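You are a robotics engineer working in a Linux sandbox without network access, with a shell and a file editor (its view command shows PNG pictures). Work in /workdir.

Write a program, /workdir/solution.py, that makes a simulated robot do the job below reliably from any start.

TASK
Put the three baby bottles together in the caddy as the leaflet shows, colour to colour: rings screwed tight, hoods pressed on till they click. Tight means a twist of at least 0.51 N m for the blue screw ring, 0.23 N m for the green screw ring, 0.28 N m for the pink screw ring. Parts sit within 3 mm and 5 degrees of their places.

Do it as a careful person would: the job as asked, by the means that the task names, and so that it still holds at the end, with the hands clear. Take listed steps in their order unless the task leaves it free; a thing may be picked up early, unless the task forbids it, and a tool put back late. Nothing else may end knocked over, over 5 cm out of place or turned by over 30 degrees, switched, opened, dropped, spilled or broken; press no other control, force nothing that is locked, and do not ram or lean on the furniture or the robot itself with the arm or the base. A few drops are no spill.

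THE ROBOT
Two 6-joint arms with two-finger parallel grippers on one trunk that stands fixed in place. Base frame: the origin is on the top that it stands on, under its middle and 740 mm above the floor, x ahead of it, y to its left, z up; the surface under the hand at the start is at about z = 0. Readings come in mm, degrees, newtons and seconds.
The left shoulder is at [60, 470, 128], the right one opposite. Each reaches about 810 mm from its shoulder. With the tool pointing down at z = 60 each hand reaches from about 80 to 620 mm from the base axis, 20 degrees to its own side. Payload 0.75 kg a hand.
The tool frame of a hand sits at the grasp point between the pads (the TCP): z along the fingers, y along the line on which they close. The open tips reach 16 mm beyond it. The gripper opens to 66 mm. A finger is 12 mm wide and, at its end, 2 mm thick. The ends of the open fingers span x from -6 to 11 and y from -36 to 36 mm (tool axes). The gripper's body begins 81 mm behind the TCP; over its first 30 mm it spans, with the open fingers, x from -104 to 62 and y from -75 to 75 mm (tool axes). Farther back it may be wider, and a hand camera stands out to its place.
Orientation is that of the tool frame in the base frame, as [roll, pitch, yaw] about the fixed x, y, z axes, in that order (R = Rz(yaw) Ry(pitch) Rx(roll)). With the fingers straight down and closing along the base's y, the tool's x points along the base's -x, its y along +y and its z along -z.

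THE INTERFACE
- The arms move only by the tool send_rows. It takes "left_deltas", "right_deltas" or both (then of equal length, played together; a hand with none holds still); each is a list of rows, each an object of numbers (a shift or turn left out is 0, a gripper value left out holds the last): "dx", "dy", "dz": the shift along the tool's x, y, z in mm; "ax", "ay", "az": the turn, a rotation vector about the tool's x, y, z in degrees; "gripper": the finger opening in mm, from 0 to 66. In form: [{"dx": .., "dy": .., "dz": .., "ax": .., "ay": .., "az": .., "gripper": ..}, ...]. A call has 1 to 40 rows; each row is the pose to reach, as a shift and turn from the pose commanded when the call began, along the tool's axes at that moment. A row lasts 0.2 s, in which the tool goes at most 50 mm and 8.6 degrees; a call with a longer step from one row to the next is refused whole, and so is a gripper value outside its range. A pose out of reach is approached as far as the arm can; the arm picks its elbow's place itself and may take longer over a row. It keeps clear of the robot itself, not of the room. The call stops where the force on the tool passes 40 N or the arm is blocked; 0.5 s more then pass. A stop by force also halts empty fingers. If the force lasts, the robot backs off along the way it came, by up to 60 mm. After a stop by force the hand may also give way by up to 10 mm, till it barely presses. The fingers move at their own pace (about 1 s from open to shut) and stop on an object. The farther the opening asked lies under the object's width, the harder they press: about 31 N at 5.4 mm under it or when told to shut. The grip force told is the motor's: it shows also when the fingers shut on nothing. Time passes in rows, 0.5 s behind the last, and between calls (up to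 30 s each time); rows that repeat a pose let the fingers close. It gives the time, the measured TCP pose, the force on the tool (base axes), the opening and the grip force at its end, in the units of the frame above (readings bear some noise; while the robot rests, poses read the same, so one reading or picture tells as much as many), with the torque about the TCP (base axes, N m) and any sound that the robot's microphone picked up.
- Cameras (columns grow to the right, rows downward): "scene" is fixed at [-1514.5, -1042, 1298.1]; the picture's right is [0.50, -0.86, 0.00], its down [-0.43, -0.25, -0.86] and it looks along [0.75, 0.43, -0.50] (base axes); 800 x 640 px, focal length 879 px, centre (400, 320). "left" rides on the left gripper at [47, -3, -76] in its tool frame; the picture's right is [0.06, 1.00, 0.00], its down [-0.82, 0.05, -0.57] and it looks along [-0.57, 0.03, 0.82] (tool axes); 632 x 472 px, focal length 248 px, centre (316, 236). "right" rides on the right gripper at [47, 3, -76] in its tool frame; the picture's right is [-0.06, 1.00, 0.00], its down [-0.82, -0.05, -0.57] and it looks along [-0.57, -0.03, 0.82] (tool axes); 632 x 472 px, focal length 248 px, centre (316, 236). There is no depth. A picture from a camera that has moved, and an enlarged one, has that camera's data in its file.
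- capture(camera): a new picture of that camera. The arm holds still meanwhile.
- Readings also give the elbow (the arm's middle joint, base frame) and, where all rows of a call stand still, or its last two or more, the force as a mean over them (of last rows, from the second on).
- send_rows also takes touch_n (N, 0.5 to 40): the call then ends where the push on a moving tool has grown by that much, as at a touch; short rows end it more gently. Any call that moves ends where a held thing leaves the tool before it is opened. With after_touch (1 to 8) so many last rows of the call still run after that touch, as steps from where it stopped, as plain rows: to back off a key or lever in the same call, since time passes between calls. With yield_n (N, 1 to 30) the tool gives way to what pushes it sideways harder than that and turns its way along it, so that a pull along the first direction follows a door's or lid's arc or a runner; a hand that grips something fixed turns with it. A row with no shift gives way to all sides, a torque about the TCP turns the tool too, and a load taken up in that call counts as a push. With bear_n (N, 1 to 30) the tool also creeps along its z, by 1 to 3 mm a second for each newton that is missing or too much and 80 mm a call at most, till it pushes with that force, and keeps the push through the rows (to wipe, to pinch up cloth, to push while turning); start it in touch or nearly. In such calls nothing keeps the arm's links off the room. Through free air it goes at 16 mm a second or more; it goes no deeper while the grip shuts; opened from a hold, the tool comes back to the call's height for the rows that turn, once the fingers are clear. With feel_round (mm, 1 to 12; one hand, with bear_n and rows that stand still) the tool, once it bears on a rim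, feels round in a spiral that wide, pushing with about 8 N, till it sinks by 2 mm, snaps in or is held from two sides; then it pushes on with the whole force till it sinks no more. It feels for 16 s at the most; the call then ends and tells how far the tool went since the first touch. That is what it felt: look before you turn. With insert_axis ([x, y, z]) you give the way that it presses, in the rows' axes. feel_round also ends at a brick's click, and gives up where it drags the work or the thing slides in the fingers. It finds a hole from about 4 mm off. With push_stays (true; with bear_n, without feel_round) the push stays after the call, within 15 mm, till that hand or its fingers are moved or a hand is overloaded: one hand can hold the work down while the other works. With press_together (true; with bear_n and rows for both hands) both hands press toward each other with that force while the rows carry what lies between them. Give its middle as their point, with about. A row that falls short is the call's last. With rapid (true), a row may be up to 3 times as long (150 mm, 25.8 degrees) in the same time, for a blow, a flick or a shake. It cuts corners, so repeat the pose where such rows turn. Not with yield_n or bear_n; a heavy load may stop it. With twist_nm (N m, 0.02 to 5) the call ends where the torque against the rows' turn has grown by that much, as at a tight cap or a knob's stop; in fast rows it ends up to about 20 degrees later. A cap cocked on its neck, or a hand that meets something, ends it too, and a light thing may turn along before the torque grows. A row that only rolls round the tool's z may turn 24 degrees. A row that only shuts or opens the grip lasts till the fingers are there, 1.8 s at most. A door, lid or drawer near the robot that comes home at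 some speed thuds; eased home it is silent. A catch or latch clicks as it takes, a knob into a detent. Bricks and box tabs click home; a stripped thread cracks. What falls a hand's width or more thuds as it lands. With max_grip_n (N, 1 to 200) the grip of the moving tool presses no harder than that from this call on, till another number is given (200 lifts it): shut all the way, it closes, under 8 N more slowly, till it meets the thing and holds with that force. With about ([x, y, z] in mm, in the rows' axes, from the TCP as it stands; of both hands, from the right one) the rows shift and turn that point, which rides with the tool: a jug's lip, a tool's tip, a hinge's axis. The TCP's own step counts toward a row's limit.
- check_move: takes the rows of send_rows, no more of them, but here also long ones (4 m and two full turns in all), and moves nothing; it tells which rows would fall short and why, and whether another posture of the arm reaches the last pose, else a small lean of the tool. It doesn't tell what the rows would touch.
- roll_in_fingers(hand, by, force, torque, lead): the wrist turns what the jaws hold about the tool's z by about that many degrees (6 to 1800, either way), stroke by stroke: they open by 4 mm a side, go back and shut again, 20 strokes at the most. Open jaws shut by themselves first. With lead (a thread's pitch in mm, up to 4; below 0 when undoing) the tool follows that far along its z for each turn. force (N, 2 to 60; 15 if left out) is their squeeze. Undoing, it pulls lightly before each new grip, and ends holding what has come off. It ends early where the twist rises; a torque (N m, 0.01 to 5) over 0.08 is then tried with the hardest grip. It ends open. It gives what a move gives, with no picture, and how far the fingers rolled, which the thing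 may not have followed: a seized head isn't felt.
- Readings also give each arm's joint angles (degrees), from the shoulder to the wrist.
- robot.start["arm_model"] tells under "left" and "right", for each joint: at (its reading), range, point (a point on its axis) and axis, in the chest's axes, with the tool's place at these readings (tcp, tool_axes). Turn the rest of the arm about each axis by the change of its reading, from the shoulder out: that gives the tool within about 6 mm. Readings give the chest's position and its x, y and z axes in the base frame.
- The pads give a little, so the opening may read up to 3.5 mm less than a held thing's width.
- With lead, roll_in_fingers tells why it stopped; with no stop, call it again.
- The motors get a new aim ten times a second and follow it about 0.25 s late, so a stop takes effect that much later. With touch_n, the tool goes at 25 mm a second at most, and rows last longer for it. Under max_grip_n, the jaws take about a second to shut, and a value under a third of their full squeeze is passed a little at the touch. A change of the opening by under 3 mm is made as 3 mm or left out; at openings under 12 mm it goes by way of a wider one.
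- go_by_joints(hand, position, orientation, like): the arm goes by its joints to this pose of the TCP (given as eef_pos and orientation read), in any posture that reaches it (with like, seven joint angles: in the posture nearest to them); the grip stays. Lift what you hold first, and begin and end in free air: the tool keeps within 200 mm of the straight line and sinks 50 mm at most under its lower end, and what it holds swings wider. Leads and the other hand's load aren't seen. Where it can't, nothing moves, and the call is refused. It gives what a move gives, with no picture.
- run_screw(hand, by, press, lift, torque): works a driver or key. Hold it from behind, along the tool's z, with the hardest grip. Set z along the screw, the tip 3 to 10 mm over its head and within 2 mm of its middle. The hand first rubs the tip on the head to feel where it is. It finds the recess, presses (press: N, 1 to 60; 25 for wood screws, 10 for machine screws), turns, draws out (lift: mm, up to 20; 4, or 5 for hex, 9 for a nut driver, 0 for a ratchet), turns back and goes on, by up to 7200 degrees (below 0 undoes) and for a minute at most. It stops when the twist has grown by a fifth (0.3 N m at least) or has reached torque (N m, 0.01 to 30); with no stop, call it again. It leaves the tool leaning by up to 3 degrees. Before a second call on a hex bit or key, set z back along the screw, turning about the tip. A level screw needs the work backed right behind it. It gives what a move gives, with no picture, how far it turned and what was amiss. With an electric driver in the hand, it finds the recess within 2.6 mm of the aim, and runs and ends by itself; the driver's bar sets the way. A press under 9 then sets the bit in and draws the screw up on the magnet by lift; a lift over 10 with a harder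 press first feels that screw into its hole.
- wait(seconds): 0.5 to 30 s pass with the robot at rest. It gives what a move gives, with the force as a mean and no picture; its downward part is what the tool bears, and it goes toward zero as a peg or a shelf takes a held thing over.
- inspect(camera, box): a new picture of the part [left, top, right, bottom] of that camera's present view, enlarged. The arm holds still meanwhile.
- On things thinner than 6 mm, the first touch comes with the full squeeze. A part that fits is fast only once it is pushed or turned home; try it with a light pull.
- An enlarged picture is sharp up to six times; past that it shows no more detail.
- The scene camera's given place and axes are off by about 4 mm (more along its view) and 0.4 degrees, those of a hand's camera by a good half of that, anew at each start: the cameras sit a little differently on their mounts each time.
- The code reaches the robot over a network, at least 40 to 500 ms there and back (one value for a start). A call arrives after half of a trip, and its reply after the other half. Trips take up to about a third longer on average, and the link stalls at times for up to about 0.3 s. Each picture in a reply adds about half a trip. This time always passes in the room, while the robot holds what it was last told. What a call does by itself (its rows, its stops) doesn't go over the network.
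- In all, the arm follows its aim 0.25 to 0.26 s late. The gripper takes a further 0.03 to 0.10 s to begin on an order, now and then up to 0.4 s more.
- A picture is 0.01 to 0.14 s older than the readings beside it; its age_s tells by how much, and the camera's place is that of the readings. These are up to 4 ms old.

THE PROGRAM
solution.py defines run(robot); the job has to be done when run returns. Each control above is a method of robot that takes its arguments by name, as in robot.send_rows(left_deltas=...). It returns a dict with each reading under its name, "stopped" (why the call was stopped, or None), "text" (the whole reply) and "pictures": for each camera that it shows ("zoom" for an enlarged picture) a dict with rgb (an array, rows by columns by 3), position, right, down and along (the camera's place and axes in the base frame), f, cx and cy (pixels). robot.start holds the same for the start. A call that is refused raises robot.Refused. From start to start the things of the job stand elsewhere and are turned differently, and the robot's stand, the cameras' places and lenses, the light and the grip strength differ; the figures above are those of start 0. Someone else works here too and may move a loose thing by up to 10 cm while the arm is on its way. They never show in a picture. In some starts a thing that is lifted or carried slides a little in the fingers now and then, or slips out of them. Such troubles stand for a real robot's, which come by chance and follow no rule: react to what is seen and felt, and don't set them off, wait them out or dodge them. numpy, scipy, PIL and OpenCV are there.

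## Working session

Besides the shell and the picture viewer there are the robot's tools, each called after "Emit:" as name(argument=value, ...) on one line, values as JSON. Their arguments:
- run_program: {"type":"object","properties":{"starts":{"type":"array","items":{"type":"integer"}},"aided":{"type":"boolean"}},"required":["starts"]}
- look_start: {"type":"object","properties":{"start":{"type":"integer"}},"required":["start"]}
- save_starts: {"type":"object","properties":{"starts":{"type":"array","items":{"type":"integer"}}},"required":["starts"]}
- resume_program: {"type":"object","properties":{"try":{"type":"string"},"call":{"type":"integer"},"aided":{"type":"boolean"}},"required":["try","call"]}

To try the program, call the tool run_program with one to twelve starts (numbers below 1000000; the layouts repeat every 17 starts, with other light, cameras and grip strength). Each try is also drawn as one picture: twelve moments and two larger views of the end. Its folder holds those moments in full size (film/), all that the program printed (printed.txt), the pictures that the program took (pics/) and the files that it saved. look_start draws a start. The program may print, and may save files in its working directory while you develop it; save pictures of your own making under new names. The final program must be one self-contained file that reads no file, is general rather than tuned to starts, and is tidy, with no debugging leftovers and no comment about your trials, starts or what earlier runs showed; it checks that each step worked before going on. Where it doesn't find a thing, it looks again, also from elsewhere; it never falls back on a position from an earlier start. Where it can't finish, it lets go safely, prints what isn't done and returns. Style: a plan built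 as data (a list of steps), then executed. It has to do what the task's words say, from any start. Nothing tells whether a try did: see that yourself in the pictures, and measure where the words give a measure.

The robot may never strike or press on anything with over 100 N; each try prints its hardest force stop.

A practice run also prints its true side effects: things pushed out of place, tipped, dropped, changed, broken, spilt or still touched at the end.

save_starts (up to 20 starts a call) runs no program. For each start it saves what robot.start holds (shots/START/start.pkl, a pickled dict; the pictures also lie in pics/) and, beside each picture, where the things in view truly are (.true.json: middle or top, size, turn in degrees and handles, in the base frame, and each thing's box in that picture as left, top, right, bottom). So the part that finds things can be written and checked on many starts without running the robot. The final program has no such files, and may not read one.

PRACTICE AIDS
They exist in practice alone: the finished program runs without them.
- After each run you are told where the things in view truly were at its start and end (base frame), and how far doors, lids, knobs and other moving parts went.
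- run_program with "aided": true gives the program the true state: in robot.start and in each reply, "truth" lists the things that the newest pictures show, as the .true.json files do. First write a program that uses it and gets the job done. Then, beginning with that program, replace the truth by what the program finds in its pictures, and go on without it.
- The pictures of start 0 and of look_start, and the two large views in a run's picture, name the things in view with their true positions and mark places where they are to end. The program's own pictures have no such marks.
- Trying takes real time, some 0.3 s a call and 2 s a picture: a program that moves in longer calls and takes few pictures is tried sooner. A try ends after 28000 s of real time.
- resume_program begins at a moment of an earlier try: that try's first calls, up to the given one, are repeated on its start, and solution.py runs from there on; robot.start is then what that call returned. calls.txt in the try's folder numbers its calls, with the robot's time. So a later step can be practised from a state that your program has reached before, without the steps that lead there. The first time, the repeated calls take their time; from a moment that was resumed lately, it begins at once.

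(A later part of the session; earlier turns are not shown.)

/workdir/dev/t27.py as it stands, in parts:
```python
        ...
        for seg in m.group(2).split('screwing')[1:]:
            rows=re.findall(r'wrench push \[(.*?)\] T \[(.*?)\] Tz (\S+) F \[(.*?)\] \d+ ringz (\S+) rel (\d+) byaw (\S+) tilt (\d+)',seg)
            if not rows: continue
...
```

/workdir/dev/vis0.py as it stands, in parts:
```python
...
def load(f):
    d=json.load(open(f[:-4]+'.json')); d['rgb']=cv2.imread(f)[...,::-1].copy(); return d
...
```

```bash
cd /workdir && ls runs | tail -14; cat dev/x1.py | head -60; grep -E "wrench|screwing|==" runs/049_start127/printed.txt | cut -c1-170 | awk '{print}' | sed -e 's/wrench push//' -e 's/ringz [0-9.]*//' | head -110
```

```text
046_start122
046_start125
046_start127
046_start131
046_start132
047_start131
048_start127
049_start127
050_start136
050_start137
050_start138
050_start140
050_start142
050_start148
def wrench_x(self, ring, how):
    arm=how.arm; H=HANDLING['ring']
    for h in SET:
        print('SET',h); HANDLING['ring']=H._replace(pinch=h)
        try: wrench(self,ring,how)
        except Trouble as e: print('TROUBLE',e); arm.relax(); arm.grip(62)
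    raise SystemExit
def wrench(self,ring,how):
    arm=how.arm
    self.take_ring(ring, how, how.yaw)
    start = arm.pose()
    held = lambda tilt, twist: arm.solve(*wrenched(start, ring, how.way, tilt, twist))
    turned = lambda: arm.pose()[1] @ start[1].T
    try:
        arm.bear([arm.q] * 2, -15 * UP)
        for twist in range(0,28,3):
            more = min(twist / 3, 5) * (norm(arm.force) < 32)
            arm.bear([held(jamming_tilt(ring), twist)] * 2, (5 + more) * how.way - (20 + more) * UP)
            print('     tq %.2f tool tilt %.1f twist %.1f gap %.1f shift'%(arm.torque @ turned() @ UP,angle_between(turned()@UP,UP),-turn_of(turned())[2],arm.gap),(arm.pose()[0]-start[0]).round(1))
    except Trouble as e: print(e)
    twist = -turn_of(turned())[2]
    arm.bear([held(5, twist), held(0, twist), held(0, twist)], -12 * UP)
    arm.relax()
    arm.grip(OPEN - 4)
    arm.follow(arm.solve(*grasp(ring, sweep(how.yaw - twist, how.yaw), how.lean)))
Job.wrench=wrench_x
HANDLING['ring']=HANDLING['ring']._replace(pinch=7)
SET=[7,7,15.5,15.5,7,15.5,4,4]
PAD=0
== 8 tighten ['ring', 'blue'] n=244 real 0
  [244] screwing right lean -30 390.0..280.0 wedge 310.0 [0.94 0.35 0.  ]
  [294]  [ -0.  -0. -15.] T [-0.02 -0.02  0.13] Tz 0.11 F [ 0.4  4.7 14.2] 15  rel 97 byaw 51.0 tilt 0 cad [191.0, -36.0] 21.0 
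  [295]  [  5.   2. -20.] T [ 0.3  -0.45 -0.06] Tz 0.25 F [-13.2 -14.3  14. ] 24  rel 96 byaw 51.0 tilt 12 cad [191.0, -36.0] 21.0 
  [296]  [  6.   2. -21.] T [-0.09  0.28  0.43] Tz 0.21 F [-0.9  3.8 15.2] 16  rel 93 byaw 51.0 tilt 12 cad [191.0, -36.0] 21.0 
  [297]  [  7.   2. -22.] T [0.11 0.36 0.44] Tz 0.28 F [-3.5  2.4 13.5] 14  rel 90 byaw 51.0 tilt 12 cad [191.0, -36.0] 21.0 
  [298]  [  8.   3. -23.] T [-0.05  0.5   0.7 ] Tz 0.36 F [-3.   3.8 16.1] 17  rel 88 byaw 50.0 tilt 12 cad [191.0, -36.0] 21.0 
  [299]  [  8.   3. -24.] T [0.1  0.51 0.58] Tz 0.33 F [-3.2  5.5 15. ] 16  rel 86 byaw 49.0 tilt 12 cad [191.0, -36.0] 21.0 
  [300]  [  9.   3. -25.] T [0.21 0.36 0.52] Tz 0.38 F [-4.4  5.8 14. ] 16  rel 86 byaw 47.0 tilt 12 cad [191.0, -36.0] 21.0 
  [301]  [  9.   3. -25.] T [0.14 0.36 0.65] Tz 0.45 F [-3.8  5.9 15.3] 17  rel 86 byaw 44.0 tilt 12 cad [191.0, -36.0] 21.0 
  [302]  [  9.   3. -25.] T [0.21 0.37 0.7 ] Tz 0.52 F [-3.2  6.1 14.9] 16  rel 85 byaw 43.0 tilt 12 cad [191.0, -36.0] 21.0 
  [303]  [  9.   3. -25.] T [0.3  0.26 0.71] Tz 0.60 F [-2.7  8.8 14.6] 17  rel 85 byaw 41.0 tilt 12 cad [192.0, -37.0] 21.0 
  [304]  [  9.   3. -25.] T [0.29 0.24 0.75] Tz 0.63 F [-2.   9.4 14.4] 17  rel 84 byaw 39.0 tilt 11 cad [192.0, -37.0] 20.0 
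  [305]  [ -0.  -0. -12.] T [-0.06  0.42  0.07] Tz -0.15 F [ 4.3 10.3  6. ] 13  rel 85 byaw 38.0 tilt 2 cad [192.0, -37.0] 20.0 
  [314]  [ -0.  -0. -15.] T [ 0.17 -0.19 -0.08] Tz 0.06 F [0.7 4.  9.7] 11  rel 84 byaw 39.0 tilt 0 cad [192.0, -37.0] 20.0 
  [315]  [  5.   2. -20.] T [ 0.11 -0.14  0.12] Tz 0.20 F [-12.9 -13.4  15.5] 24  rel 85 byaw 37.0 tilt 10 cad [192.0, -37.0] 20.0 
  [316]  [  6.   2. -21.] T [0.09 0.47 0.52] Tz 0.31 F [-2.6  7.8 13.1] 15  rel 84 byaw 35.0 tilt 9 cad [192.0, -37.0] 20.0 
  [317]  [  7.   2. -22.] T [0.08 0.45 0.46] Tz 0.26 F [-4.6  2.8 13.6] 15  rel 84 byaw 32.0 tilt 9 cad [192.0, -37.0] 20.0 
  [318]  [  8.   3. -23.] T [0.08 0.6  0.55] Tz 0.28 F [-3.1  4.  16.3] 17  rel 84 byaw 30.0 tilt 9 cad [192.0, -37.0] 20.0 
  [319]  [  8.   3. -24.] T [-0.11  0.84  0.91] Tz 0.40 F [-5.5  5.6 16.9] 19  rel 84 byaw 28.0 tilt 9 cad [192.0, -37.0] 20.0 
  [320]  [  9.   3. -25.] T [0.07 0.75 0.71] Tz 0.33 F [-5.   4.5 16.6] 18  rel 84 byaw 25.0 tilt 9 cad [192.0, -37.0] 20.0 
  [321]  [  9.   3. -25.] T [-0.16  0.64  0.51] Tz 0.12 F [-4.3  4.1 17.5] 18  rel 84 byaw 21.0 tilt 9 cad [192.0, -37.0] 20.0 
  [322]  [  9.   3. -25.] T [0.03 0.84 0.45] Tz 0.06 F [-4.   4.8 16.5] 18  rel 84 byaw 18.0 tilt 10 cad [192.0, -37.0] 20.0 
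  [323]  [  9.   3. -25.] T [0.04 0.74 0.57] Tz 0.20 F [-3.3  4.9 16.4] 17  rel 84 byaw 16.0 tilt 10 cad [192.0, -37.0] 20.0 
  [324]  [  9.   3. -25.] T [0.16 0.67 0.65] Tz 0.34 F [-4.2  6.1 16.1] 18  rel 85 byaw 13.0 tilt 10 cad [192.0, -37.0] 20.0 
  [325]  [ -0.  -0. -12.] T [-0.24  0.52  0.09] Tz -0.21 F [1.8 9.7 7. ] 12  rel 84 byaw 13.0 tilt 4 cad [192.0, -37.0] 20.0 
  [332]  [ -0.  -0. -15.] T [-0.18  0.04  0.2 ] Tz 0.10 F [ 4.   7.8 15.9] 18  rel 84 byaw 12.0 tilt 0 cad [192.0, -37.0] 20.0 
  [333]  [  5.   2. -20.] T [ 0.14 -0.15  0.16] Tz 0.25 F [-12.1 -12.8  17.2] 25  rel 85 byaw 12.0 tilt 11 cad [192.0, -37.0] 20.0 
  [334]  [  6.   2. -21.] T [0.33 0.3  0.61] Tz 0.56 F [-1.5  6.4 13.5] 15  rel 84 byaw 12.0 tilt 11 cad [192.0, -37.0] 20.0 
  [335]  [  7.   2. -22.] T [0.19 0.14 0.72] Tz 0.62 F [-2.2  7.4 15.1] 17  rel 85 byaw 10.0 tilt 11 cad [192.0, -37.0] 20.0 
  [336]  [  8.   3. -23.] T [0.19 0.19 0.76] Tz 0.64 F [-2.9  5.  16.6] 18  rel 84 byaw 9.0 tilt 11 cad [192.0, -37.0] 20.0 
  [337]  [  8.   3. -24.] T [0.29 0.33 0.65] Tz 0.54 F [-2.8  5.9 16.1] 17  rel 84 byaw 8.0 tilt 11 cad [192.0, -37.0] 20.0 
  [338]  [  9.   3. -25.] T [0.17 0.18 0.75] Tz 0.62 F [-4.7  5.6 19.3] 21  rel 84 byaw 7.0 tilt 12 cad [192.0, -37.0] 20.0 
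  [339]  [  9.   3. -25.] T [0.29 0.18 0.73] Tz 0.65 F [-3.9  4.2 17.1] 18  rel 85 byaw 5.0 tilt 12 cad [192.0, -37.0] 20.0 
  [340]  [  9.   3. -25.] T [0.39 0.22 0.66] Tz 0.61 F [-3.3  5.7 17.1] 18  rel 84 byaw 4.0 tilt 12 cad [192.0, -37.0] 20.0 
  [341]  [  9.   3. -25.] T [0.42 0.05 0.71] Tz 0.73 F [-3.2  3.8 16.9] 18  rel 84 byaw 3.0 tilt 12 cad [193.0, -37.0] 20.0 
  [342]  [  9.   3. -25.] T [0.28 0.04 0.65] Tz 0.63 F [-3.4  4.5 17.3] 18  rel 84 byaw 2.0 tilt 12 cad [193.0, -37.0] 20.0 
  [343]  [ -0.  -0. -12.] T [-0.1   0.2   0.14] Tz 0.01 F [4.  8.5 7.9] 12  rel 83 byaw 4.0 tilt 0 cad [193.0, -37.0] 20.0 
  [349]  [ -0.  -0. -15.] T [ 0.48 -0.26 -0.15] Tz 0.13 F [-1.7 -2.4  6.8] 7  rel 83 byaw 5.0 tilt 0 cad [193.0, -37.0] 20.0 
  [350]  [  5.   2. -20.] T [ 0.15 -0.33 -0.05] Tz 0.14 F [-13.2 -13.7  16.9] 25  rel 84 byaw 4.0 tilt 11 cad [193.0, -37.0] 20.0 
  [351]  [  6.   2. -21.] T [0.15 0.41 0.59] Tz 0.41 F [-2.2  6.2 15.6] 17  rel 84 byaw 3.0 tilt 11 cad [193.0, -37.0] 20.0 
  [352]  [  7.   2. -22.] T [0.36 0.35 0.59] Tz 0.53 F [-1.3  6.6 14.6] 16  rel 84 byaw 1.0 tilt 11 cad [193.0, -37.0] 20.0 
  [353]  [  8.   3. -23.] T [0.39 0.47 0.67] Tz 0.56 F [-3.1  5.7 16.1] 17  rel 83 byaw -1.0 tilt 11 cad [193.0, -37.0] 20.0 
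  [354]  [  8.   3. -24.] T [0.32 0.49 0.68] Tz 0.52 F [-3.3  5.5 16.9] 18  rel 83 byaw -4.0 tilt 11 cad [193.0, -37.0] 20.0 
  [355]  [  9.   3. -25.] T [0.3  0.53 0.66] Tz 0.46 F [-3.7  4.3 17.8] 19  rel 83 byaw -8.0 tilt 11 cad [193.0, -37.0] 20.0 
  [356]  [  9.   3. -25.] T [0.28 0.61 0.67] Tz 0.43 F [-3.5  3.2 18.1] 19  rel 83 byaw -10.0 tilt 11 cad [193.0, -37.0] 20.0 
  [357]  [  9.   3. -25.] T [0.24 0.56 0.79] Tz 0.52 F [-3.5  5.4 16.9] 18  rel 83 byaw -13.0 tilt 11 cad [193.0, -37.0] 20.0 
  [358]  [  9.   3. -25.] T [0.32 0.41 0.77] Tz 0.59 F [-2.5  6.7 17.1] 19  rel 82 byaw -15.0 tilt 11 cad [193.0, -37.0] 20.0 
  [359]  [  9.   3. -25.] T [0.29 0.39 0.74] Tz 0.56 F [-2.6  7.6 18.2] 20  rel 82 byaw -18.0 tilt 11 cad [193.0, -37.0] 20.0 
  [360]  [ -0.  -0. -12.] T [-0.2   0.45  0.14] Tz -0.13 F [4.  9.7 9.4] 14  rel 81 byaw -18.0 tilt 2 cad [193.0, -38.0] 20.0 
  [368]  [ -0.  -0. -15.] T [ 0.31 -0.11 -0.15] Tz 0.01 F [-0.9 -2.2  8.4] 9  rel 81 byaw -18.0 tilt 0 cad [193.0, -38.0] 20.0 
  [369]  [  5.   2. -20.] T [ 0.11 -0.2   0.04] Tz 0.15 F [-12.4 -12.3  16.3] 24  rel 82 byaw -19.0 tilt 10 cad [193.0, -38.0] 20.0 
  [370]  [  6.   2. -21.] T [0.05 0.38 0.39] Tz 0.22 F [-3.3  4.2 13.9] 15  rel 82 byaw -22.0 tilt 10 cad [193.0, -38.0] 20.0 
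  [371]  [  7.   2. -22.] T [0.11 0.49 0.64] Tz 0.40 F [-2.6  4.8 15. ] 16  rel 82 byaw -24.0 tilt 10 cad [193.0, -38.0] 20.0 
  [372]  [  8.   3. -23.] T [0.1  0.48 0.61] Tz 0.37 F [-3.3  5.5 15.7] 17  rel 81 byaw -27.0 tilt 10 cad [193.0, -38.0] 20.0 
  [373]  [  8.   3. -24.] T [0.13 0.46 0.72] Tz 0.48 F [-3.5  4.2 16.4] 17  rel 82 byaw -30.0 tilt 10 cad [193.0, -38.0] 20.0 
  [374]  [  9.   3. -25.] T [0.11 0.52 0.83] Tz 0.54 F [-4.3  3.6 16.5] 17  rel 81 byaw -32.0 tilt 10 cad [193.0, -38.0] 20.0 
  [375]  [  9.   3. -25.] T [0.12 0.42 0.72] Tz 0.49 F [-3.9  3.5 17.5] 18  rel 81 byaw -35.0 tilt 10 cad [193.0, -38.0] 20.0 
  [376]  [  9.   3. -25.] T [0.03 0.49 0.63] Tz 0.35 F [-3.7  5.1 16.1] 17  rel 81 byaw -39.0 tilt 11 cad [193.0, -38.0] 20.0 
  [377]  [  9.   3. -25.] T [0.06 0.52 0.59] Tz 0.31 F [-2.7  5.5 16.5] 18  rel 81 byaw -42.0 tilt 11 cad [193.0, -38.0] 20.0 
  [378]  [  9.   3. -25.] T [0.03 0.56 0.64] Tz 0.32 F [-2.2  5.7 16.6] 18  rel 81 byaw -45.0 tilt 11 cad [193.0, -38.0] 20.0 
  [379]  [ -0.  -0. -12.] T [-0.19  0.42  0.09] Tz -0.15 F [4.  9.6 7.3] 13  rel 81 byaw -45.0 tilt 3 cad [193.0, -38.0] 20.0 
  [386]  [ -0.  -0. -15.] T [-0.31  0.16  0.16] Tz -0.02 F [ 2.9  7.  13.5] 15  rel 80 byaw -45.0 tilt 0 cad [193.0, -38.0] 20.0 
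  [387]  [  5.   2. -20.] T [ 0.23 -0.41 -0.1 ] Tz 0.17 F [-10.5 -10.4  16. ] 22  rel 81 byaw -46.0 tilt 12 cad [193.0, -38.0] 20.0 
  [388]  [  6.   2. -21.] T [0.07 0.43 0.72] Tz 0.47 F [ 0.6 11.6 16.6] 20  rel 81 byaw -48.0 tilt 11 cad [193.0, -38.0] 20.0 
  [389]  [  7.   2. -22.] T [0.2  0.23 0.83] Tz 0.69 F [-0.4  8.6 14.6] 17  rel 80 byaw -49.0 tilt 11 cad [193.0, -38.0] 20.0 
  [390]  [  8.   3. -23.] T [0.43 0.2  0.71] Tz 0.70 F [-1.6  9.2 17.1] 19  rel 80 byaw -51.0 tilt 11 cad [193.0, -38.0] 20.0 
  [391]  [  8.   3. -24.] T [0.51 0.09 0.78] Tz 0.83 F [-1.2  9.8 15.4] 18  rel 81 byaw -53.0 tilt 11 cad [194.0, -38.0] 20.0 
  [392]  [  9.   3. -25.] T [0.45 0.07 0.88] Tz 0.89 F [-2.2  9.  15.8] 18  rel 80 byaw -54.0 tilt 11 cad [194.0, -38.0] 20.0 
  [393]  [  9.   3. -25.] T [ 0.57 -0.08  0.71] Tz 0.85 F [-4.   8.6 14.9] 18  rel 80 byaw -56.0 tilt 11 cad [194.0, -38.0] 20.0 
  [394]  [  9.   3. -25.] T [ 0.57 -0.06  0.85] Tz 0.95 F [-2.9  9.3 14.9] 18  rel 80 byaw -58.0 tilt 11 cad [194.0, -38.0] 20.0 
  [395]  [  9.   3. -25.] T [ 0.45 -0.06  0.69] Tz 0.76 F [-3.2  7.8 16. ] 18  rel 80 byaw -60.0 tilt 11 cad [194.0, -38.0] 20.0 
  [396]  [  9.   3. -25.] T [ 0.43 -0.02  0.51] Tz 0.58 F [-1.4  9.8 16. ] 19  rel 79 byaw -61.0 tilt 12 cad [194.0, -38.0] 20.0 
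  [397]  [ -0.  -0. -12.] T [-0.22  0.18  0.03] Tz -0.09 F [ 4.9 10.9  8.9] 15  rel 80 byaw -61.0 tilt 4 cad [194.0, -38.0] 20.0 
  [404]  [ -0.  -0. -15.] T [ 0.23 -0.09 -0.15] Tz -0.02 F [0.2 3.5 5.9] 7  rel 80 byaw -64.0 tilt 1 cad [194.0, -38.0] 20.0 
  [405]  [  5.   2. -20.] T [ 0.1  -0.2  -0.13] Tz 0.01 F [-12.7 -15.   15.7] 25  rel 79 byaw -63.0 tilt 9 cad [194.0, -38.0] 20.0 
  [406]  [  6.   2. -21.] T [0.11 0.37 0.38] Tz 0.24 F [-1.3  5.3 15. ] 16  rel 80 byaw -64.0 tilt 9 cad [194.0, -38.0] 20.0 
  [407]  [  7.   2. -22.] T [0.22 0.31 0.46] Tz 0.38 F [-2.   4.7 13.1] 14  rel 79 byaw -65.0 tilt 9 cad [194.0, -38.0] 20.0 
  [408]  [  8.   3. -23.] T [0.25 0.33 0.48] Tz 0.39 F [-1.7  4.  14.5] 15  rel 79 byaw -66.0 tilt 10 cad [194.0, -38.0] 20.0 
  [409]  [  8.   3. -24.] T [0.15 0.39 0.47] Tz 0.31 F [-1.4  5.9 15.2] 16  rel 79 byaw -68.0 tilt 10 cad [194.0, -38.0] 20.0 
  [410]  [  9.   3. -25.] T [0.21 0.38 0.48] Tz 0.34 F [-3.6  3.7 14.3] 15  rel 79 byaw -71.0 tilt 10 cad [194.0, -38.0] 20.0 
  [411]  [  9.   3. -25.] T [0.   0.25 0.6 ] Tz 0.41 F [-2.7  5.3 15.3] 16  rel 79 byaw -72.0 tilt 10 cad [194.0, -38.0] 20.0 
  [412]  [  9.   3. -25.] T [0.19 0.38 0.67] Tz 0.48 F [-2.9  5.6 15.2] 16  rel 79 byaw -73.0 tilt 10 cad [194.0, -38.0] 20.0 
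  [413]  [  9.   3. -25.] T [0.29 0.27 0.75] Tz 0.63 F [-1.1  6.4 15.3] 17  rel 79 byaw -75.0 tilt 10 cad [194.0, -38.0] 19.0 
  [414]  [  9.   3. -25.] T [0.25 0.03 0.8 ] Tz 0.75 F [-2.1  7.9 14.7] 17  rel 79 byaw -77.0 tilt 10 cad [194.0, -38.0] 19.0 
  [415]  [ -0.  -0. -12.] T [-0.06  0.23  0.06] Tz -0.07 F [ 3.9 10.7  6. ] 13  rel 79 byaw -77.0 tilt 3 cad [194.0, -38.0] 19.0 
  [421]  [ -0.  -0. -15.] T [ 0.21 -0.18 -0.04] Tz 0.10 F [-1.3  0.6  8.1] 8  rel 80 byaw -78.0 tilt 0 cad [194.0, -38.0] 19.0 
  [422]  [  5.   2. -20.] T [ 0.05 -0.12  0.08] Tz 0.13 F [-12.2 -12.9  15.2] 23  rel 79 byaw -79.0 tilt 10 cad [194.0, -38.0] 19.0 
  [423]  [  6.   2. -21.] T [0.06 0.4  0.53] Tz 0.33 F [-2.7  6.9 14.6] 16  rel 79 byaw -81.0 tilt 10 cad [194.0, -38.0] 19.0 
  [424]  [  7.   2. -22.] T [0.13 0.42 0.53] Tz 0.35 F [-4.1  5.2 14.9] 16  rel 79 byaw -84.0 tilt 9 cad [194.0, -38.0] 19.0 
  [425]  [  8.   3. -23.] T [0.12 0.45 0.54] Tz 0.34 F [-3.1  5.9 16.3] 18  rel 78 byaw -86.0 tilt 10 cad [194.0, -38.0] 19.0 
  [426]  [  8.   3. -24.] T [0.14 0.47 0.58] Tz 0.37 F [-4.4  6.6 16.6] 18  rel 78 byaw -89.0 tilt 10 cad [194.0, -38.0] 19.0 
  [427]  [  9.   3. -25.] T [0.04 0.58 0.54] Tz 0.25 F [-4.4  5.3 17.5] 19  rel 79 byaw -93.0 tilt 10 cad [194.0, -38.0] 19.0 
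  [428]  [  9.   3. -25.] T [0.06 0.58 0.52] Tz 0.24 F [-3.6  5.8 17.7] 19  rel 79 byaw -96.0 tilt 10 cad [194.0, -38.0] 19.0 
  [429]  [  9.   3. -25.] T [0.07 0.61 0.68] Tz 0.36 F [-4.3  3.6 16.7] 18  rel 79 byaw -99.0 tilt 10 cad [194.0, -38.0] 19.0 
  [430]  [  9.   3. -25.] T [0.18 0.45 0.52] Tz 0.32 F [-4.7  6.8 16.2] 18  rel 78 byaw -101.0 tilt 10 cad [194.0, -38.0] 19.0 
  [431]  [  9.   3. -25.] T [0.11 0.49 0.64] Tz 0.38 F [-1.9  8.1 16.2] 18  rel 78 byaw -104.0 tilt 10 cad [194.0, -38.0] 19.0 
  [432]  [ -0.  -0. -12.] T [-0.17  0.39  0.05] Tz -0.17 F [3.  9.9 7.2] 13  rel 80 byaw -105.0 tilt 4 cad [194.0, -38.0] 19.0 
```

```bash
cd /workdir && grep -vE "fit |^\.\.\." runs/047_start131/printed.txt | cut -c1-170 | sed -e 's/wrench push//' -e 's/ringz [0-9.]*//' | head -60; ls runs/047_start131; for r in 137 138 148; do awk '/^== 8/,/^== 9/' runs/050_start$r/printed.txt | grep -E "wrench|screwing" | cut -c1-170 | sed -e 's/wrench push//' -e 's/ringz [0-9.]*//' | head -18; done
```

```text
== 8 tighten ['ring', 'blue'] n=252 real 0
  [252] screwing right lean 0 220.0..-110.0 wedge 90.0 [-0.99  0.14  0.  ]
SET 15 5 20
  [281]  [ -0.  -0. -15.] T [ 0.01 -0.07 -0.03] Tz -0.03 F [ 6.3 11.   7. ] 14  rel 120 byaw -107.0 tilt 1 cad [265.0, -31.0] 172.0 
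  [282]  [ -5.   1. -20.] T [0.22 1.25 0.14] Tz 0.13 F [11.3  9.  15.2] 21  rel 119 byaw -105.0 tilt 13 cad [265.0, -31.0] 172.0 
     tq 0.13 tool tilt 14.7 twist 0.4 gap 42.2 shift [-20.4  -0.5   0.4]
  [283]  [ -5.   1. -20.] T [-0.17  0.92  0.34] Tz 0.41 F [ 6.3  1.4 15.7] 17  rel 118 byaw -105.0 tilt 13 cad [265.0, -31.0] 172.0 
     tq 0.41 tool tilt 15.1 twist 2.1 gap 42.2 shift [-21.   -0.3   0.5]
  [284]  [ -5.   1. -20.] T [0.01 0.86 0.5 ] Tz 0.52 F [  0.4 -10.1  12.4] 16  rel 115 byaw -105.0 tilt 13 cad [265.0, -31.0] 172.0 
     tq 0.52 tool tilt 15.0 twist 4.5 gap 42.2 shift [-21.3  -0.2   0.7]
  [285]  [ -5.   1. -20.] T [0.06 0.57 0.67] Tz 0.66 F [ -2.  -13.7   9.9] 17  rel 113 byaw -105.0 tilt 14 cad [265.0, -31.0] 172.0 
     tq 0.66 tool tilt 15.1 twist 6.9 gap 42.2 shift [-21.3   0.1   0.9]
  [286]  [ -5.   1. -20.] T [-0.12  0.57  0.83] Tz 0.86 F [ -5.  -17.5  11.7] 22  rel 110 byaw -105.0 tilt 14 cad [265.0, -31.0] 172.0 
     tq 0.86 tool tilt 15.1 twist 9.0 gap 42.0 shift [-21.3   0.2   1. ]
  [287]  [ -5.   1. -20.] T [-0.52  1.02  0.95] Tz 1.10 F [ 2.  -6.9 19. ] 20  rel 108 byaw -105.0 tilt 14 cad [265.0, -31.0] 172.0 
     tq 1.10 tool tilt 15.1 twist 11.4 gap 42.0 shift [-21.4   0.6   1.2]
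  [288]  [ -5.   1. -20.] T [-0.56  1.02  1.09] Tz 1.24 F [ 0.5 -7.1 19. ] 20  rel 106 byaw -105.0 tilt 14 cad [265.0, -31.0] 172.0 
     tq 1.25 tool tilt 15.2 twist 13.7 gap 42.0 shift [-21.4   0.7   1.4]
  [289]  [ -5.   1. -20.] T [-0.27  0.62  1.28] Tz 1.33 F [ -3.4 -15.   15.1] 22  rel 105 byaw -106.0 tilt 14 cad [265.0, -31.0] 172.0 
     tq 1.34 tool tilt 15.1 twist 16.2 gap 42.0 shift [-21.3   0.7   1.6]
  [290]  [ -5.   1. -20.] T [-0.28  0.66  1.25] Tz 1.31 F [ -3.3 -15.   15.4] 22  rel 105 byaw -108.0 tilt 14 cad [265.0, -31.0] 172.0 
     tq 1.31 tool tilt 15.2 twist 19.2 gap 42.0 shift [-21.5   0.9   1.7]
  [291]  [ -5.   1. -20.] T [-0.22  0.62  1.3 ] Tz 1.34 F [ -3.2 -17.9  14.5] 23  rel 104 byaw -110.0 tilt 14 cad [265.0, -31.0] 172.0 
     tq 1.34 tool tilt 15.2 twist 22.1 gap 42.0 shift [-21.4   1.1   2. ]
  [292]  [ -0.  -0. -12.] T [ 0.05 -0.63  0.02] Tz 0.02 F [ -7.6 -11.8   4.1] 15  rel 105 byaw -111.0 tilt 2 cad [265.0, -30.0] 172.0 
SET 19 5 20
  [298]  [ -0.  -0. -15.] T [0.15 0.1  0.01] Tz 0.01 F [ 7.6 11.1  9.5] 16  rel 104 byaw -110.0 tilt 1 cad [265.0, -31.0] 172.0 
  [299]  [ -5.   1. -20.] T [-0.03  1.12  0.04] Tz 0.10 F [12.7 12.6 17.1] 25  rel 104 byaw -110.0 tilt 12 cad [265.0, -31.0] 172.0 
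     tq 0.10 tool tilt 18.8 twist 0.3 gap 43.6 shift [-21.4   0.4   2. ]
  [300]  [ -5.   1. -20.] T [0.05 0.88 0.64] Tz 0.63 F [ 5.6 -2.  14.2] 15  rel 103 byaw -110.0 tilt 12 cad [265.0, -31.0] 172.0 
     tq 0.63 tool tilt 19.0 twist 1.0 gap 43.6 shift [-21.8   0.1   2.2]
  [301]  [ -5.   1. -20.] T [-0.07  0.92  0.87] Tz 0.89 F [  0.4 -11.8  12.4] 17  rel 104 byaw -112.0 tilt 13 cad [265.0, -31.0] 172.0 
     tq 0.89 tool tilt 19.1 twist 2.8 gap 43.4 shift [-21.9  -0.2   2.4]
  [302]  [ -5.   1. -20.] T [-0.46  0.91  0.97] Tz 1.11 F [ 2.4 -6.9 15.8] 17  rel 103 byaw -114.0 tilt 13 cad [265.0, -30.0] 172.0 
     tq 1.11 tool tilt 19.2 twist 5.2 gap 43.4 shift [-21.9  -0.1   2.7]
  [303]  [ -5.   1. -20.] T [-0.41  0.74  0.94] Tz 1.06 F [ 1.2 -8.3 14.6] 17  rel 103 byaw -116.0 tilt 13 cad [265.0, -30.0] 172.0 
     tq 1.06 tool tilt 19.4 twist 8.3 gap 43.4 shift [-21.9  -0.1   3. ]
  [304]  [ -5.   1. -20.] T [-0.31  0.24  0.98] Tz 1.04 F [ -3.1 -14.6  11.1] 19  rel 103 byaw -119.0 tilt 13 cad [265.0, -30.0] 172.0 
     tq 1.04 tool tilt 19.3 twist 11.3 gap 43.4 shift [-21.7   0.3   3.2]
  [305]  [ -5.   1. -20.] T [-0.66  0.27  0.55] Tz 0.75 F [ 4.   1.6 20. ] 20  rel 102 byaw -123.0 tilt 12 cad [265.0, -30.0] 172.0 
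     tq 0.75 tool tilt 19.6 twist 15.2 gap 43.4 shift [-21.5   1.9   3.4]
  [306]  [ -5.   1. -20.] T [-0.36  0.3   0.7 ] Tz 0.79 F [ 1.4 -4.6 14.9] 16  rel 102 byaw -126.0 tilt 12 cad [265.0, -30.0] 172.0 
     tq 0.79 tool tilt 19.6 twist 18.1 gap 43.4 shift [-21.3   2.1   3.3]
  [307]  [ -5.   1. -20.] T [-0.16  0.21  0.84] Tz 0.86 F [-0.3 -8.8 13.1] 16  rel 101 byaw -128.0 tilt 12 cad [265.0, -30.0] 172.0 
     tq 0.86 tool tilt 19.6 twist 20.8 gap 43.4 shift [-21.2   2.    3.4]
  [308]  [ -5.   1. -20.] T [-0.27  0.22  0.92] Tz 0.97 F [ 1.3 -5.2 15.3] 16  rel 101 byaw -130.0 tilt 12 cad [265.0, -30.0] 172.0 
     tq 0.97 tool tilt 19.6 twist 23.2 gap 43.4 shift [-21.2   1.8   3.3]
  [309]  [ -0.  -0. -12.] T [-0.17 -0.69  0.02] Tz 0.02 F [ -7.1 -14.    6.5] 17  rel 102 byaw -130.0 tilt 3 cad [265.0, -30.0] 172.0 
SET 15 5 30
  [315]  [ -0.  -0. -15.] T [ 0.2  -0.04  0.06] Tz 0.06 F [-0.6 -2.4  8.1] 8  rel 103 byaw -131.0 tilt 0 cad [265.0, -30.0] 172.0 
  [316]  [ -5.   1. -30.] T [-0.1   1.09 -0.12] Tz -0.05 F [13.4 15.5 23.4] 31  rel 101 byaw -129.0 tilt 13 cad [265.0, -30.0] 172.0 
     tq -0.05 tool tilt 14.8 twist 0.2 gap 43.2 shift [-22.5   0.6   0.4]
  [317]  [ -5.   1. -30.] T [0.01 0.82 0.6 ] Tz 0.61 F [ 9.9  9.  22.2] 26  rel 101 byaw -130.0 tilt 14 cad [265.0, -30.0] 172.0 
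     tq 0.61 tool tilt 15.3 twist 0.7 gap 43.2 shift [-23.    0.8   0.7]
  [318]  [ -5.   1. -30.] T [0.05 0.51 0.92] Tz 0.90 F [ 1.2 -8.6 13.6] 16  rel 101 byaw -131.0 tilt 14 cad [265.0, -31.0] 172.0 
     tq 0.90 tool tilt 15.3 twist 2.4 gap 43.2 shift [-23.1  -0.3   0.7]
  [319]  [ -5.   1. -30.] T [-0.44  0.65  1.03] Tz 1.14 F [ 4.  -2.  22.9] 23  rel 100 byaw -132.0 tilt 14 cad [265.0, -31.0] 172.0 
     tq 1.14 tool tilt 15.3 twist 4.7 gap 43.2 shift [-23.1  -0.4   0.9]
  [320]  [ -5.   1. -30.] T [-0.18  0.51  1.03] Tz 1.07 F [ 0.3 -7.7 19.2] 21  rel 100 byaw -134.0 tilt 14 cad [265.0, -30.0] 172.0 
     tq 1.07 tool tilt 15.3 twist 7.8 gap 43.2 shift [-23.2  -1.1   0.9]
calls.txt
film
film.png
fits.pkl
log.pkl
pics
printed.txt
solution.py
states.pkl
  [288] screwing right lean 0 200.0..-120.0 wedge 180.0 [0.15 0.99 0.  ]
  [325]  [ -0.  -0. -15.] T [-0.06 -0.28 -0.01] Tz -0.01 F [4.2 2.6 4.4] 7  rel 102 byaw 134.0 tilt 0 cad [410.0, -121.0] 82.0 
  [326]  [  1.   5. -20.] T [ 1.21 -0.23  0.13] Tz 0.11 F [-15.8 -20.   13.7] 29  rel 101 byaw 135.0 tilt 12 cad [410.0, -121.0] 82.0 
  [327]  [  1.   5. -20.] T [ 0.86 -0.1   0.38] Tz 0.38 F [-13.6 -17.3  17.4] 28  rel 98 byaw 135.0 tilt 13 cad [410.0, -121.0] 82.0 
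  [328]  [  1.   5. -20.] T [ 0.93 -0.12  0.63] Tz 0.61 F [-15.  -19.1  15.4] 29  rel 96 byaw 134.0 tilt 13 cad [410.0, -120.0] 82.0 
  [329]  [  1.   5. -20.] T [ 0.74 -0.13  0.63] Tz 0.60 F [-15.3 -18.7  16.7] 29  rel 95 byaw 133.0 tilt 13 cad [410.0, -120.0] 82.0 
  [330]  [  1.   7. -21.] T [-0.03  0.41  0.6 ] Tz 0.68 F [ -7.1 -11.4  24.2] 28  rel 94 byaw 132.0 tilt 13 cad [410.0, -120.0] 82.0 
  [331]  [  1.   7. -21.] T [-0.09  0.41  0.55] Tz 0.63 F [ -7.2 -11.4  25. ] 28  rel 94 byaw 130.0 tilt 13 cad [410.0, -120.0] 82.0 
  [332]  [  1.   9. -22.] T [-0.2   0.61  0.44] Tz 0.57 F [ -9.5 -13.9  25. ] 30  rel 93 byaw 129.0 tilt 13 cad [411.0, -120.0] 82.0 
  [333]  [  2.  11. -23.] T [-0.32  0.53  0.44] Tz 0.55 F [-11.7 -19.2  22.2] 32  rel 93 byaw 128.0 tilt 13 cad [411.0, -120.0] 82.0 
  [334]  [  2.  11. -23.] T [-0.13  0.28  0.54] Tz 0.59 F [-16.3 -22.5  19.8] 34  rel 93 byaw 126.0 tilt 13 cad [411.0, -120.0] 82.0 
  [335]  [  2.  11. -23.] T [-0.34  0.51  0.46] Tz 0.57 F [ -9.  -15.3  23.9] 30  rel 93 byaw 125.0 tilt 13 cad [411.0, -120.0] 82.0 
  [336]  [  2.  13. -24.] T [-0.29  0.39  0.47] Tz 0.55 F [-15. -22.  20.] 33  rel 92 byaw 124.0 tilt 14 cad [411.0, -120.0] 82.0 
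  [337]  [  2.  13. -24.] T [-0.78  0.73  0.37] Tz 0.53 F [ -7.3 -14.8  25.2] 30  rel 93 byaw 122.0 tilt 14 cad [411.0, -120.0] 82.0 
  [338]  [  2.  15. -25.] T [-0.54  0.51  0.39] Tz 0.50 F [-13.  -22.5  22.6] 34  rel 92 byaw 121.0 tilt 14 cad [411.0, -120.0] 82.0 
  [339]  [  2.  15. -25.] T [-0.61  0.57  0.39] Tz 0.51 F [-13.2 -22.8  21.3] 34  rel 92 byaw 120.0 tilt 14 cad [411.0, -120.0] 82.0 
  [340]  [  2.  15. -25.] T [-0.82  0.71  0.41] Tz 0.56 F [ -6.7 -14.5  24.8] 29  rel 92 byaw 119.0 tilt 14 cad [411.0, -120.0] 82.0 
  [341]  [ -0.  -0. -12.] T [-0.1  -0.11 -0.03] Tz -0.03 F [10.5  8.8  8.2] 16  rel 94 byaw 118.0 tilt 1 cad [411.0, -120.0] 82.0 
  [260] screwing left lean 0 470.0..140.0 wedge 190.0 [ 0.02 -1.    0.  ]
  [301]  [ -0.  -0. -15.] T [-0.17 -0.18 -0.01] Tz -0.01 F [0.4 0.8 0.5] 1  rel 276 byaw -108.0 tilt 0 cad [329.0, -36.0] -89.0 
  [302]  [  0.  -5. -20.] T [-1.26 -0.21 -0.18] Tz -0.12 F [-8.6 26.8 13.3] 31  rel 279 byaw -109.0 tilt 13 cad [329.0, -36.0] -89.0 
  [303]  [  0.  -5. -20.] T [-0.35  0.16  0.28] Tz 0.23 F [ 8.  -9.4 17.6] 21  rel 276 byaw -109.0 tilt 13 cad [329.0, -36.0] -89.0 
  [304]  [  0.  -5. -20.] T [-0.58 -0.12  0.37] Tz 0.39 F [ 0.5  0.7 12.3] 12  rel 273 byaw -110.0 tilt 13 cad [329.0, -36.0] -89.0 
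  [305]  [  0.  -5. -20.] T [-0.32 -0.16  0.51] Tz 0.54 F [ 6.5 -9.2 15.7] 19  rel 272 byaw -112.0 tilt 13 cad [329.0, -36.0] -89.0 
  [306]  [  0.  -5. -20.] T [-0.08 -0.02  0.59] Tz 0.58 F [  8.5 -14.6  16.7] 24  rel 270 byaw -113.0 tilt 13 cad [329.0, -36.0] -89.0 
  [307]  [  0.  -7. -21.] T [-0.13 -0.22  0.63] Tz 0.67 F [-0.6  2.1 10.7] 11  rel 269 byaw -115.0 tilt 13 cad [329.0, -36.0] -89.0 
  [308]  [  0.  -7. -21.] T [-0.16  0.01  0.51] Tz 0.49 F [-0.3  3.9 10.8] 11  rel 269 byaw -117.0 tilt 13 cad [329.0, -36.0] -89.0 
  [309]  [  0.  -9. -22.] T [-0.37 -0.14  0.46] Tz 0.48 F [-6.8 18.   5.6] 20  rel 269 byaw -118.0 tilt 13 cad [329.0, -36.0] -89.0 
  [310]  [  0. -11. -23.] T [0.59 0.25 0.5 ] Tz 0.42 F [ 8.1 -8.9 20.9] 24  rel 269 byaw -120.0 tilt 13 cad [329.0, -36.0] -89.0 
  [311]  [  0. -13. -24.] T [0.66 0.06 0.61] Tz 0.57 F [ 2.6  0.6 17.3] 18  rel 269 byaw -121.0 tilt 13 cad [329.0, -36.0] -89.0 
  [312]  [  0. -15. -25.] T [0.64 0.08 0.75] Tz 0.70 F [ 3.1  1.4 18.6] 19  rel 269 byaw -121.0 tilt 14 cad [329.0, -36.0] -89.0 
  [313]  [  0. -17. -26.] T [0.64 0.23 0.67] Tz 0.58 F [ 1.8  3.7 19.4] 20  rel 268 byaw -122.0 tilt 14 cad [329.0, -37.0] -89.0 
  [314]  [ -0.  -0. -12.] T [-0.15 -0.05  0.03] Tz 0.03 F [  8.9 -18.4   6.6] 21  rel 267 byaw -121.0 tilt 1 cad [329.0, -37.0] -89.0 
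  [323] screwing left lean 0 470.0..140.0 wedge 190.0 [ 0.02 -1.    0.  ]
  [341]  [ -0.  -0. -15.] T [-0.56 -0.43  0.04] Tz 0.04 F [-4.5  8.   6.7] 11  rel 267 byaw 111.0 tilt 0 cad [329.0, -37.0] -89.0 
  [342]  [  0.  -5. -20.] T [-0.63  0.01 -0.08] Tz -0.08 F [-9.2 23.9 14.9] 30  rel 267 byaw 112.0 tilt 12 cad [329.0, -37.0] -89.0 
  [269] screwing right lean 0 220.0..-110.0 wedge 90.0 [-0.99  0.12  0.  ]
  [307]  [ -0.  -0. -15.] T [ 0.4  -0.37  0.01] Tz 0.01 F [ 3.1  5.5 10.2] 12  rel 127 byaw -170.0 tilt 1 cad [266.0, -35.0] 173.0 
  [308]  [ -5.   1. -20.] T [0.04 1.15 0.05] Tz 0.08 F [12.6 12.8 17.4] 25  rel 125 byaw -169.0 tilt 12 cad [266.0, -35.0] 173.0 
  [309]  [ -5.   1. -20.] T [0.37 0.71 0.53] Tz 0.44 F [ 0.3 -9.8  9.6] 14  rel 124 byaw -170.0 tilt 12 cad [266.0, -35.0] 173.0 
  [310]  [ -5.   1. -20.] T [0.08 0.58 0.7 ] Tz 0.68 F [ -2.  -12.2  11. ] 17  rel 121 byaw -170.0 tilt 12 cad [266.0, -35.0] 173.0 
  [311]  [ -5.   1. -20.] T [-0.07  0.8   0.7 ] Tz 0.73 F [ 1.7 -5.3 15. ] 16  rel 121 byaw -171.0 tilt 12 cad [266.0, -35.0] 173.0 
  [312]  [ -7.   1. -21.] T [-0.05  0.72  0.67] Tz 0.69 F [ 2.2 -6.2 16.6] 18  rel 120 byaw -172.0 tilt 13 cad [266.0, -35.0] 173.0 
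  [313]  [ -9.   1. -22.] T [0.11 0.49 0.73] Tz 0.70 F [ -0.1 -11.8  11.5] 16  rel 120 byaw -173.0 tilt 13 cad [265.0, -35.0] 173.0 
  [314]  [-11.   1. -23.] T [-0.13  0.64  0.71] Tz 0.75 F [ 4.5 -5.1 18.2] 19  rel 119 byaw -174.0 tilt 13 cad [265.0, -35.0] 173.0 
  [315]  [-13.   2. -24.] T [-0.1   0.47  0.65] Tz 0.67 F [ 5.3 -6.  18.4] 20  rel 119 byaw -175.0 tilt 13 cad [265.0, -35.0] 173.0 
  [316]  [-15.   2. -25.] T [0.08 0.16 0.61] Tz 0.57 F [  3.3 -13.5  14.4] 20  rel 118 byaw -176.0 tilt 13 cad [265.0, -35.0] 173.0 
  [317]  [-17.   2. -26.] T [-0.2   0.32  0.6 ] Tz 0.65 F [11.5 -0.4 22.2] 25  rel 119 byaw -178.0 tilt 13 cad [265.0, -35.0] 173.0 
  [318]  [-19.   2. -27.] T [-0.04  0.04  0.48] Tz 0.47 F [ 7.7 -7.2 19.6] 22  rel 118 byaw -179.0 tilt 13 cad [265.0, -35.0] 173.0 
  [319]  [-19.   2. -27.] T [-0.69  0.03  0.33] Tz 0.50 F [11.3  2.5 25.3] 28  rel 118 byaw 179.0 tilt 14 cad [265.0, -35.0] 173.0 
  [320]  [-19.   2. -27.] T [-0.69 -0.01  0.21] Tz 0.39 F [12.5  6.1 28.4] 32  rel 118 byaw 178.0 tilt 14 cad [265.0, -35.0] 173.0 
  [321]  [-19.   2. -27.] T [-0.17 -0.67  0.35] Tz 0.35 F [  3.8 -11.   16.4] 20  rel 118 byaw 176.0 tilt 14 cad [265.0, -35.0] 173.0 
  [322]  [-19.   2. -27.] T [-0.79 -0.16  0.22] Tz 0.42 F [13.2  5.6 27.5] 31  rel 118 byaw 175.0 tilt 14 cad [265.0, -35.0] 173.0 
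  [323]  [-19.   2. -27.] T [-0.42 -0.29  0.29] Tz 0.38 F [ 8.4 -2.7 22.5] 24  rel 118 byaw 173.0 tilt 14 cad [265.0, -35.0] 173.0 
```

```bash
cd /workdir && grep -E "SET|tq" runs/047_start131/printed.txt | awk '/SET/{printf "\n%s: ",$0;next}{printf "%s ",$2}'; echo; grep -E "SET|tq" runs/048_start127/printed.txt | awk '/SET/{printf "\n%s: ",$0;next}{printf "%s ",$2}'; echo; python3 - <<'EOF'
import pickle
for r in ['047_start131','049_start127','046_start119','046_start122','046_start125','046_start132']+['050_start%d'%n for n in (136,137,138,140,142,148)]:
    L=pickle.load(open(f'/workdir/runs/{r}/log.pkl','rb'))
    import numpy as np
    print(r,[round(np.percentile([e['reply'].get(h+'_grasp_force',0) for e in L],97),1) for h in('left','right')])
EOF
```

```text
SET 15 5 20: 0.13 0.41 0.52 0.66 0.86 1.10 1.25 1.34 1.31 1.34 
SET 19 5 20: 0.10 0.63 0.89 1.11 1.06 1.04 0.75 0.79 0.86 0.97 
SET 15 5 30: -0.05 0.61 0.90 1.14 1.07 1.18 1.13 0.87 1.13 0.98 
SET 15 10 20: 0.03 0.59 0.94 1.05 1.21 1.35 1.32 1.21 1.06 0.88 
SET 23 5 20: -0.13 0.36 0.84 0.88 0.89 0.88 0.84 0.81 0.74 0.72 
SET 19 10 28: 0.09 0.71 1.17 1.41 1.56 1.66 1.60 1.33 1.00 1.01 

047_start131 [np.float64(0.2), np.float64(33.4)]
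049_start127 [np.float64(0.2), np.float64(33.4)]
046_start119 [np.float64(33.2), np.float64(32.9)]
046_start122 [np.float64(33.0), np.float64(33.2)]
046_start125 [np.float64(32.1), np.float64(31.9)]
046_start132 [np.float64(30.2), np.float64(30.0)]
050_start136 [np.float64(33.2), np.float64(32.8)]
050_start137 [np.float64(11.4), np.float64(26.3)]
050_start138 [np.float64(31.0), np.float64(31.1)]
050_start140 [np.float64(33.1), np.float64(33.1)]
050_start142 [np.float64(33.2), np.float64(33.1)]
050_start148 [np.float64(10.3), np.float64(33.2)]
```

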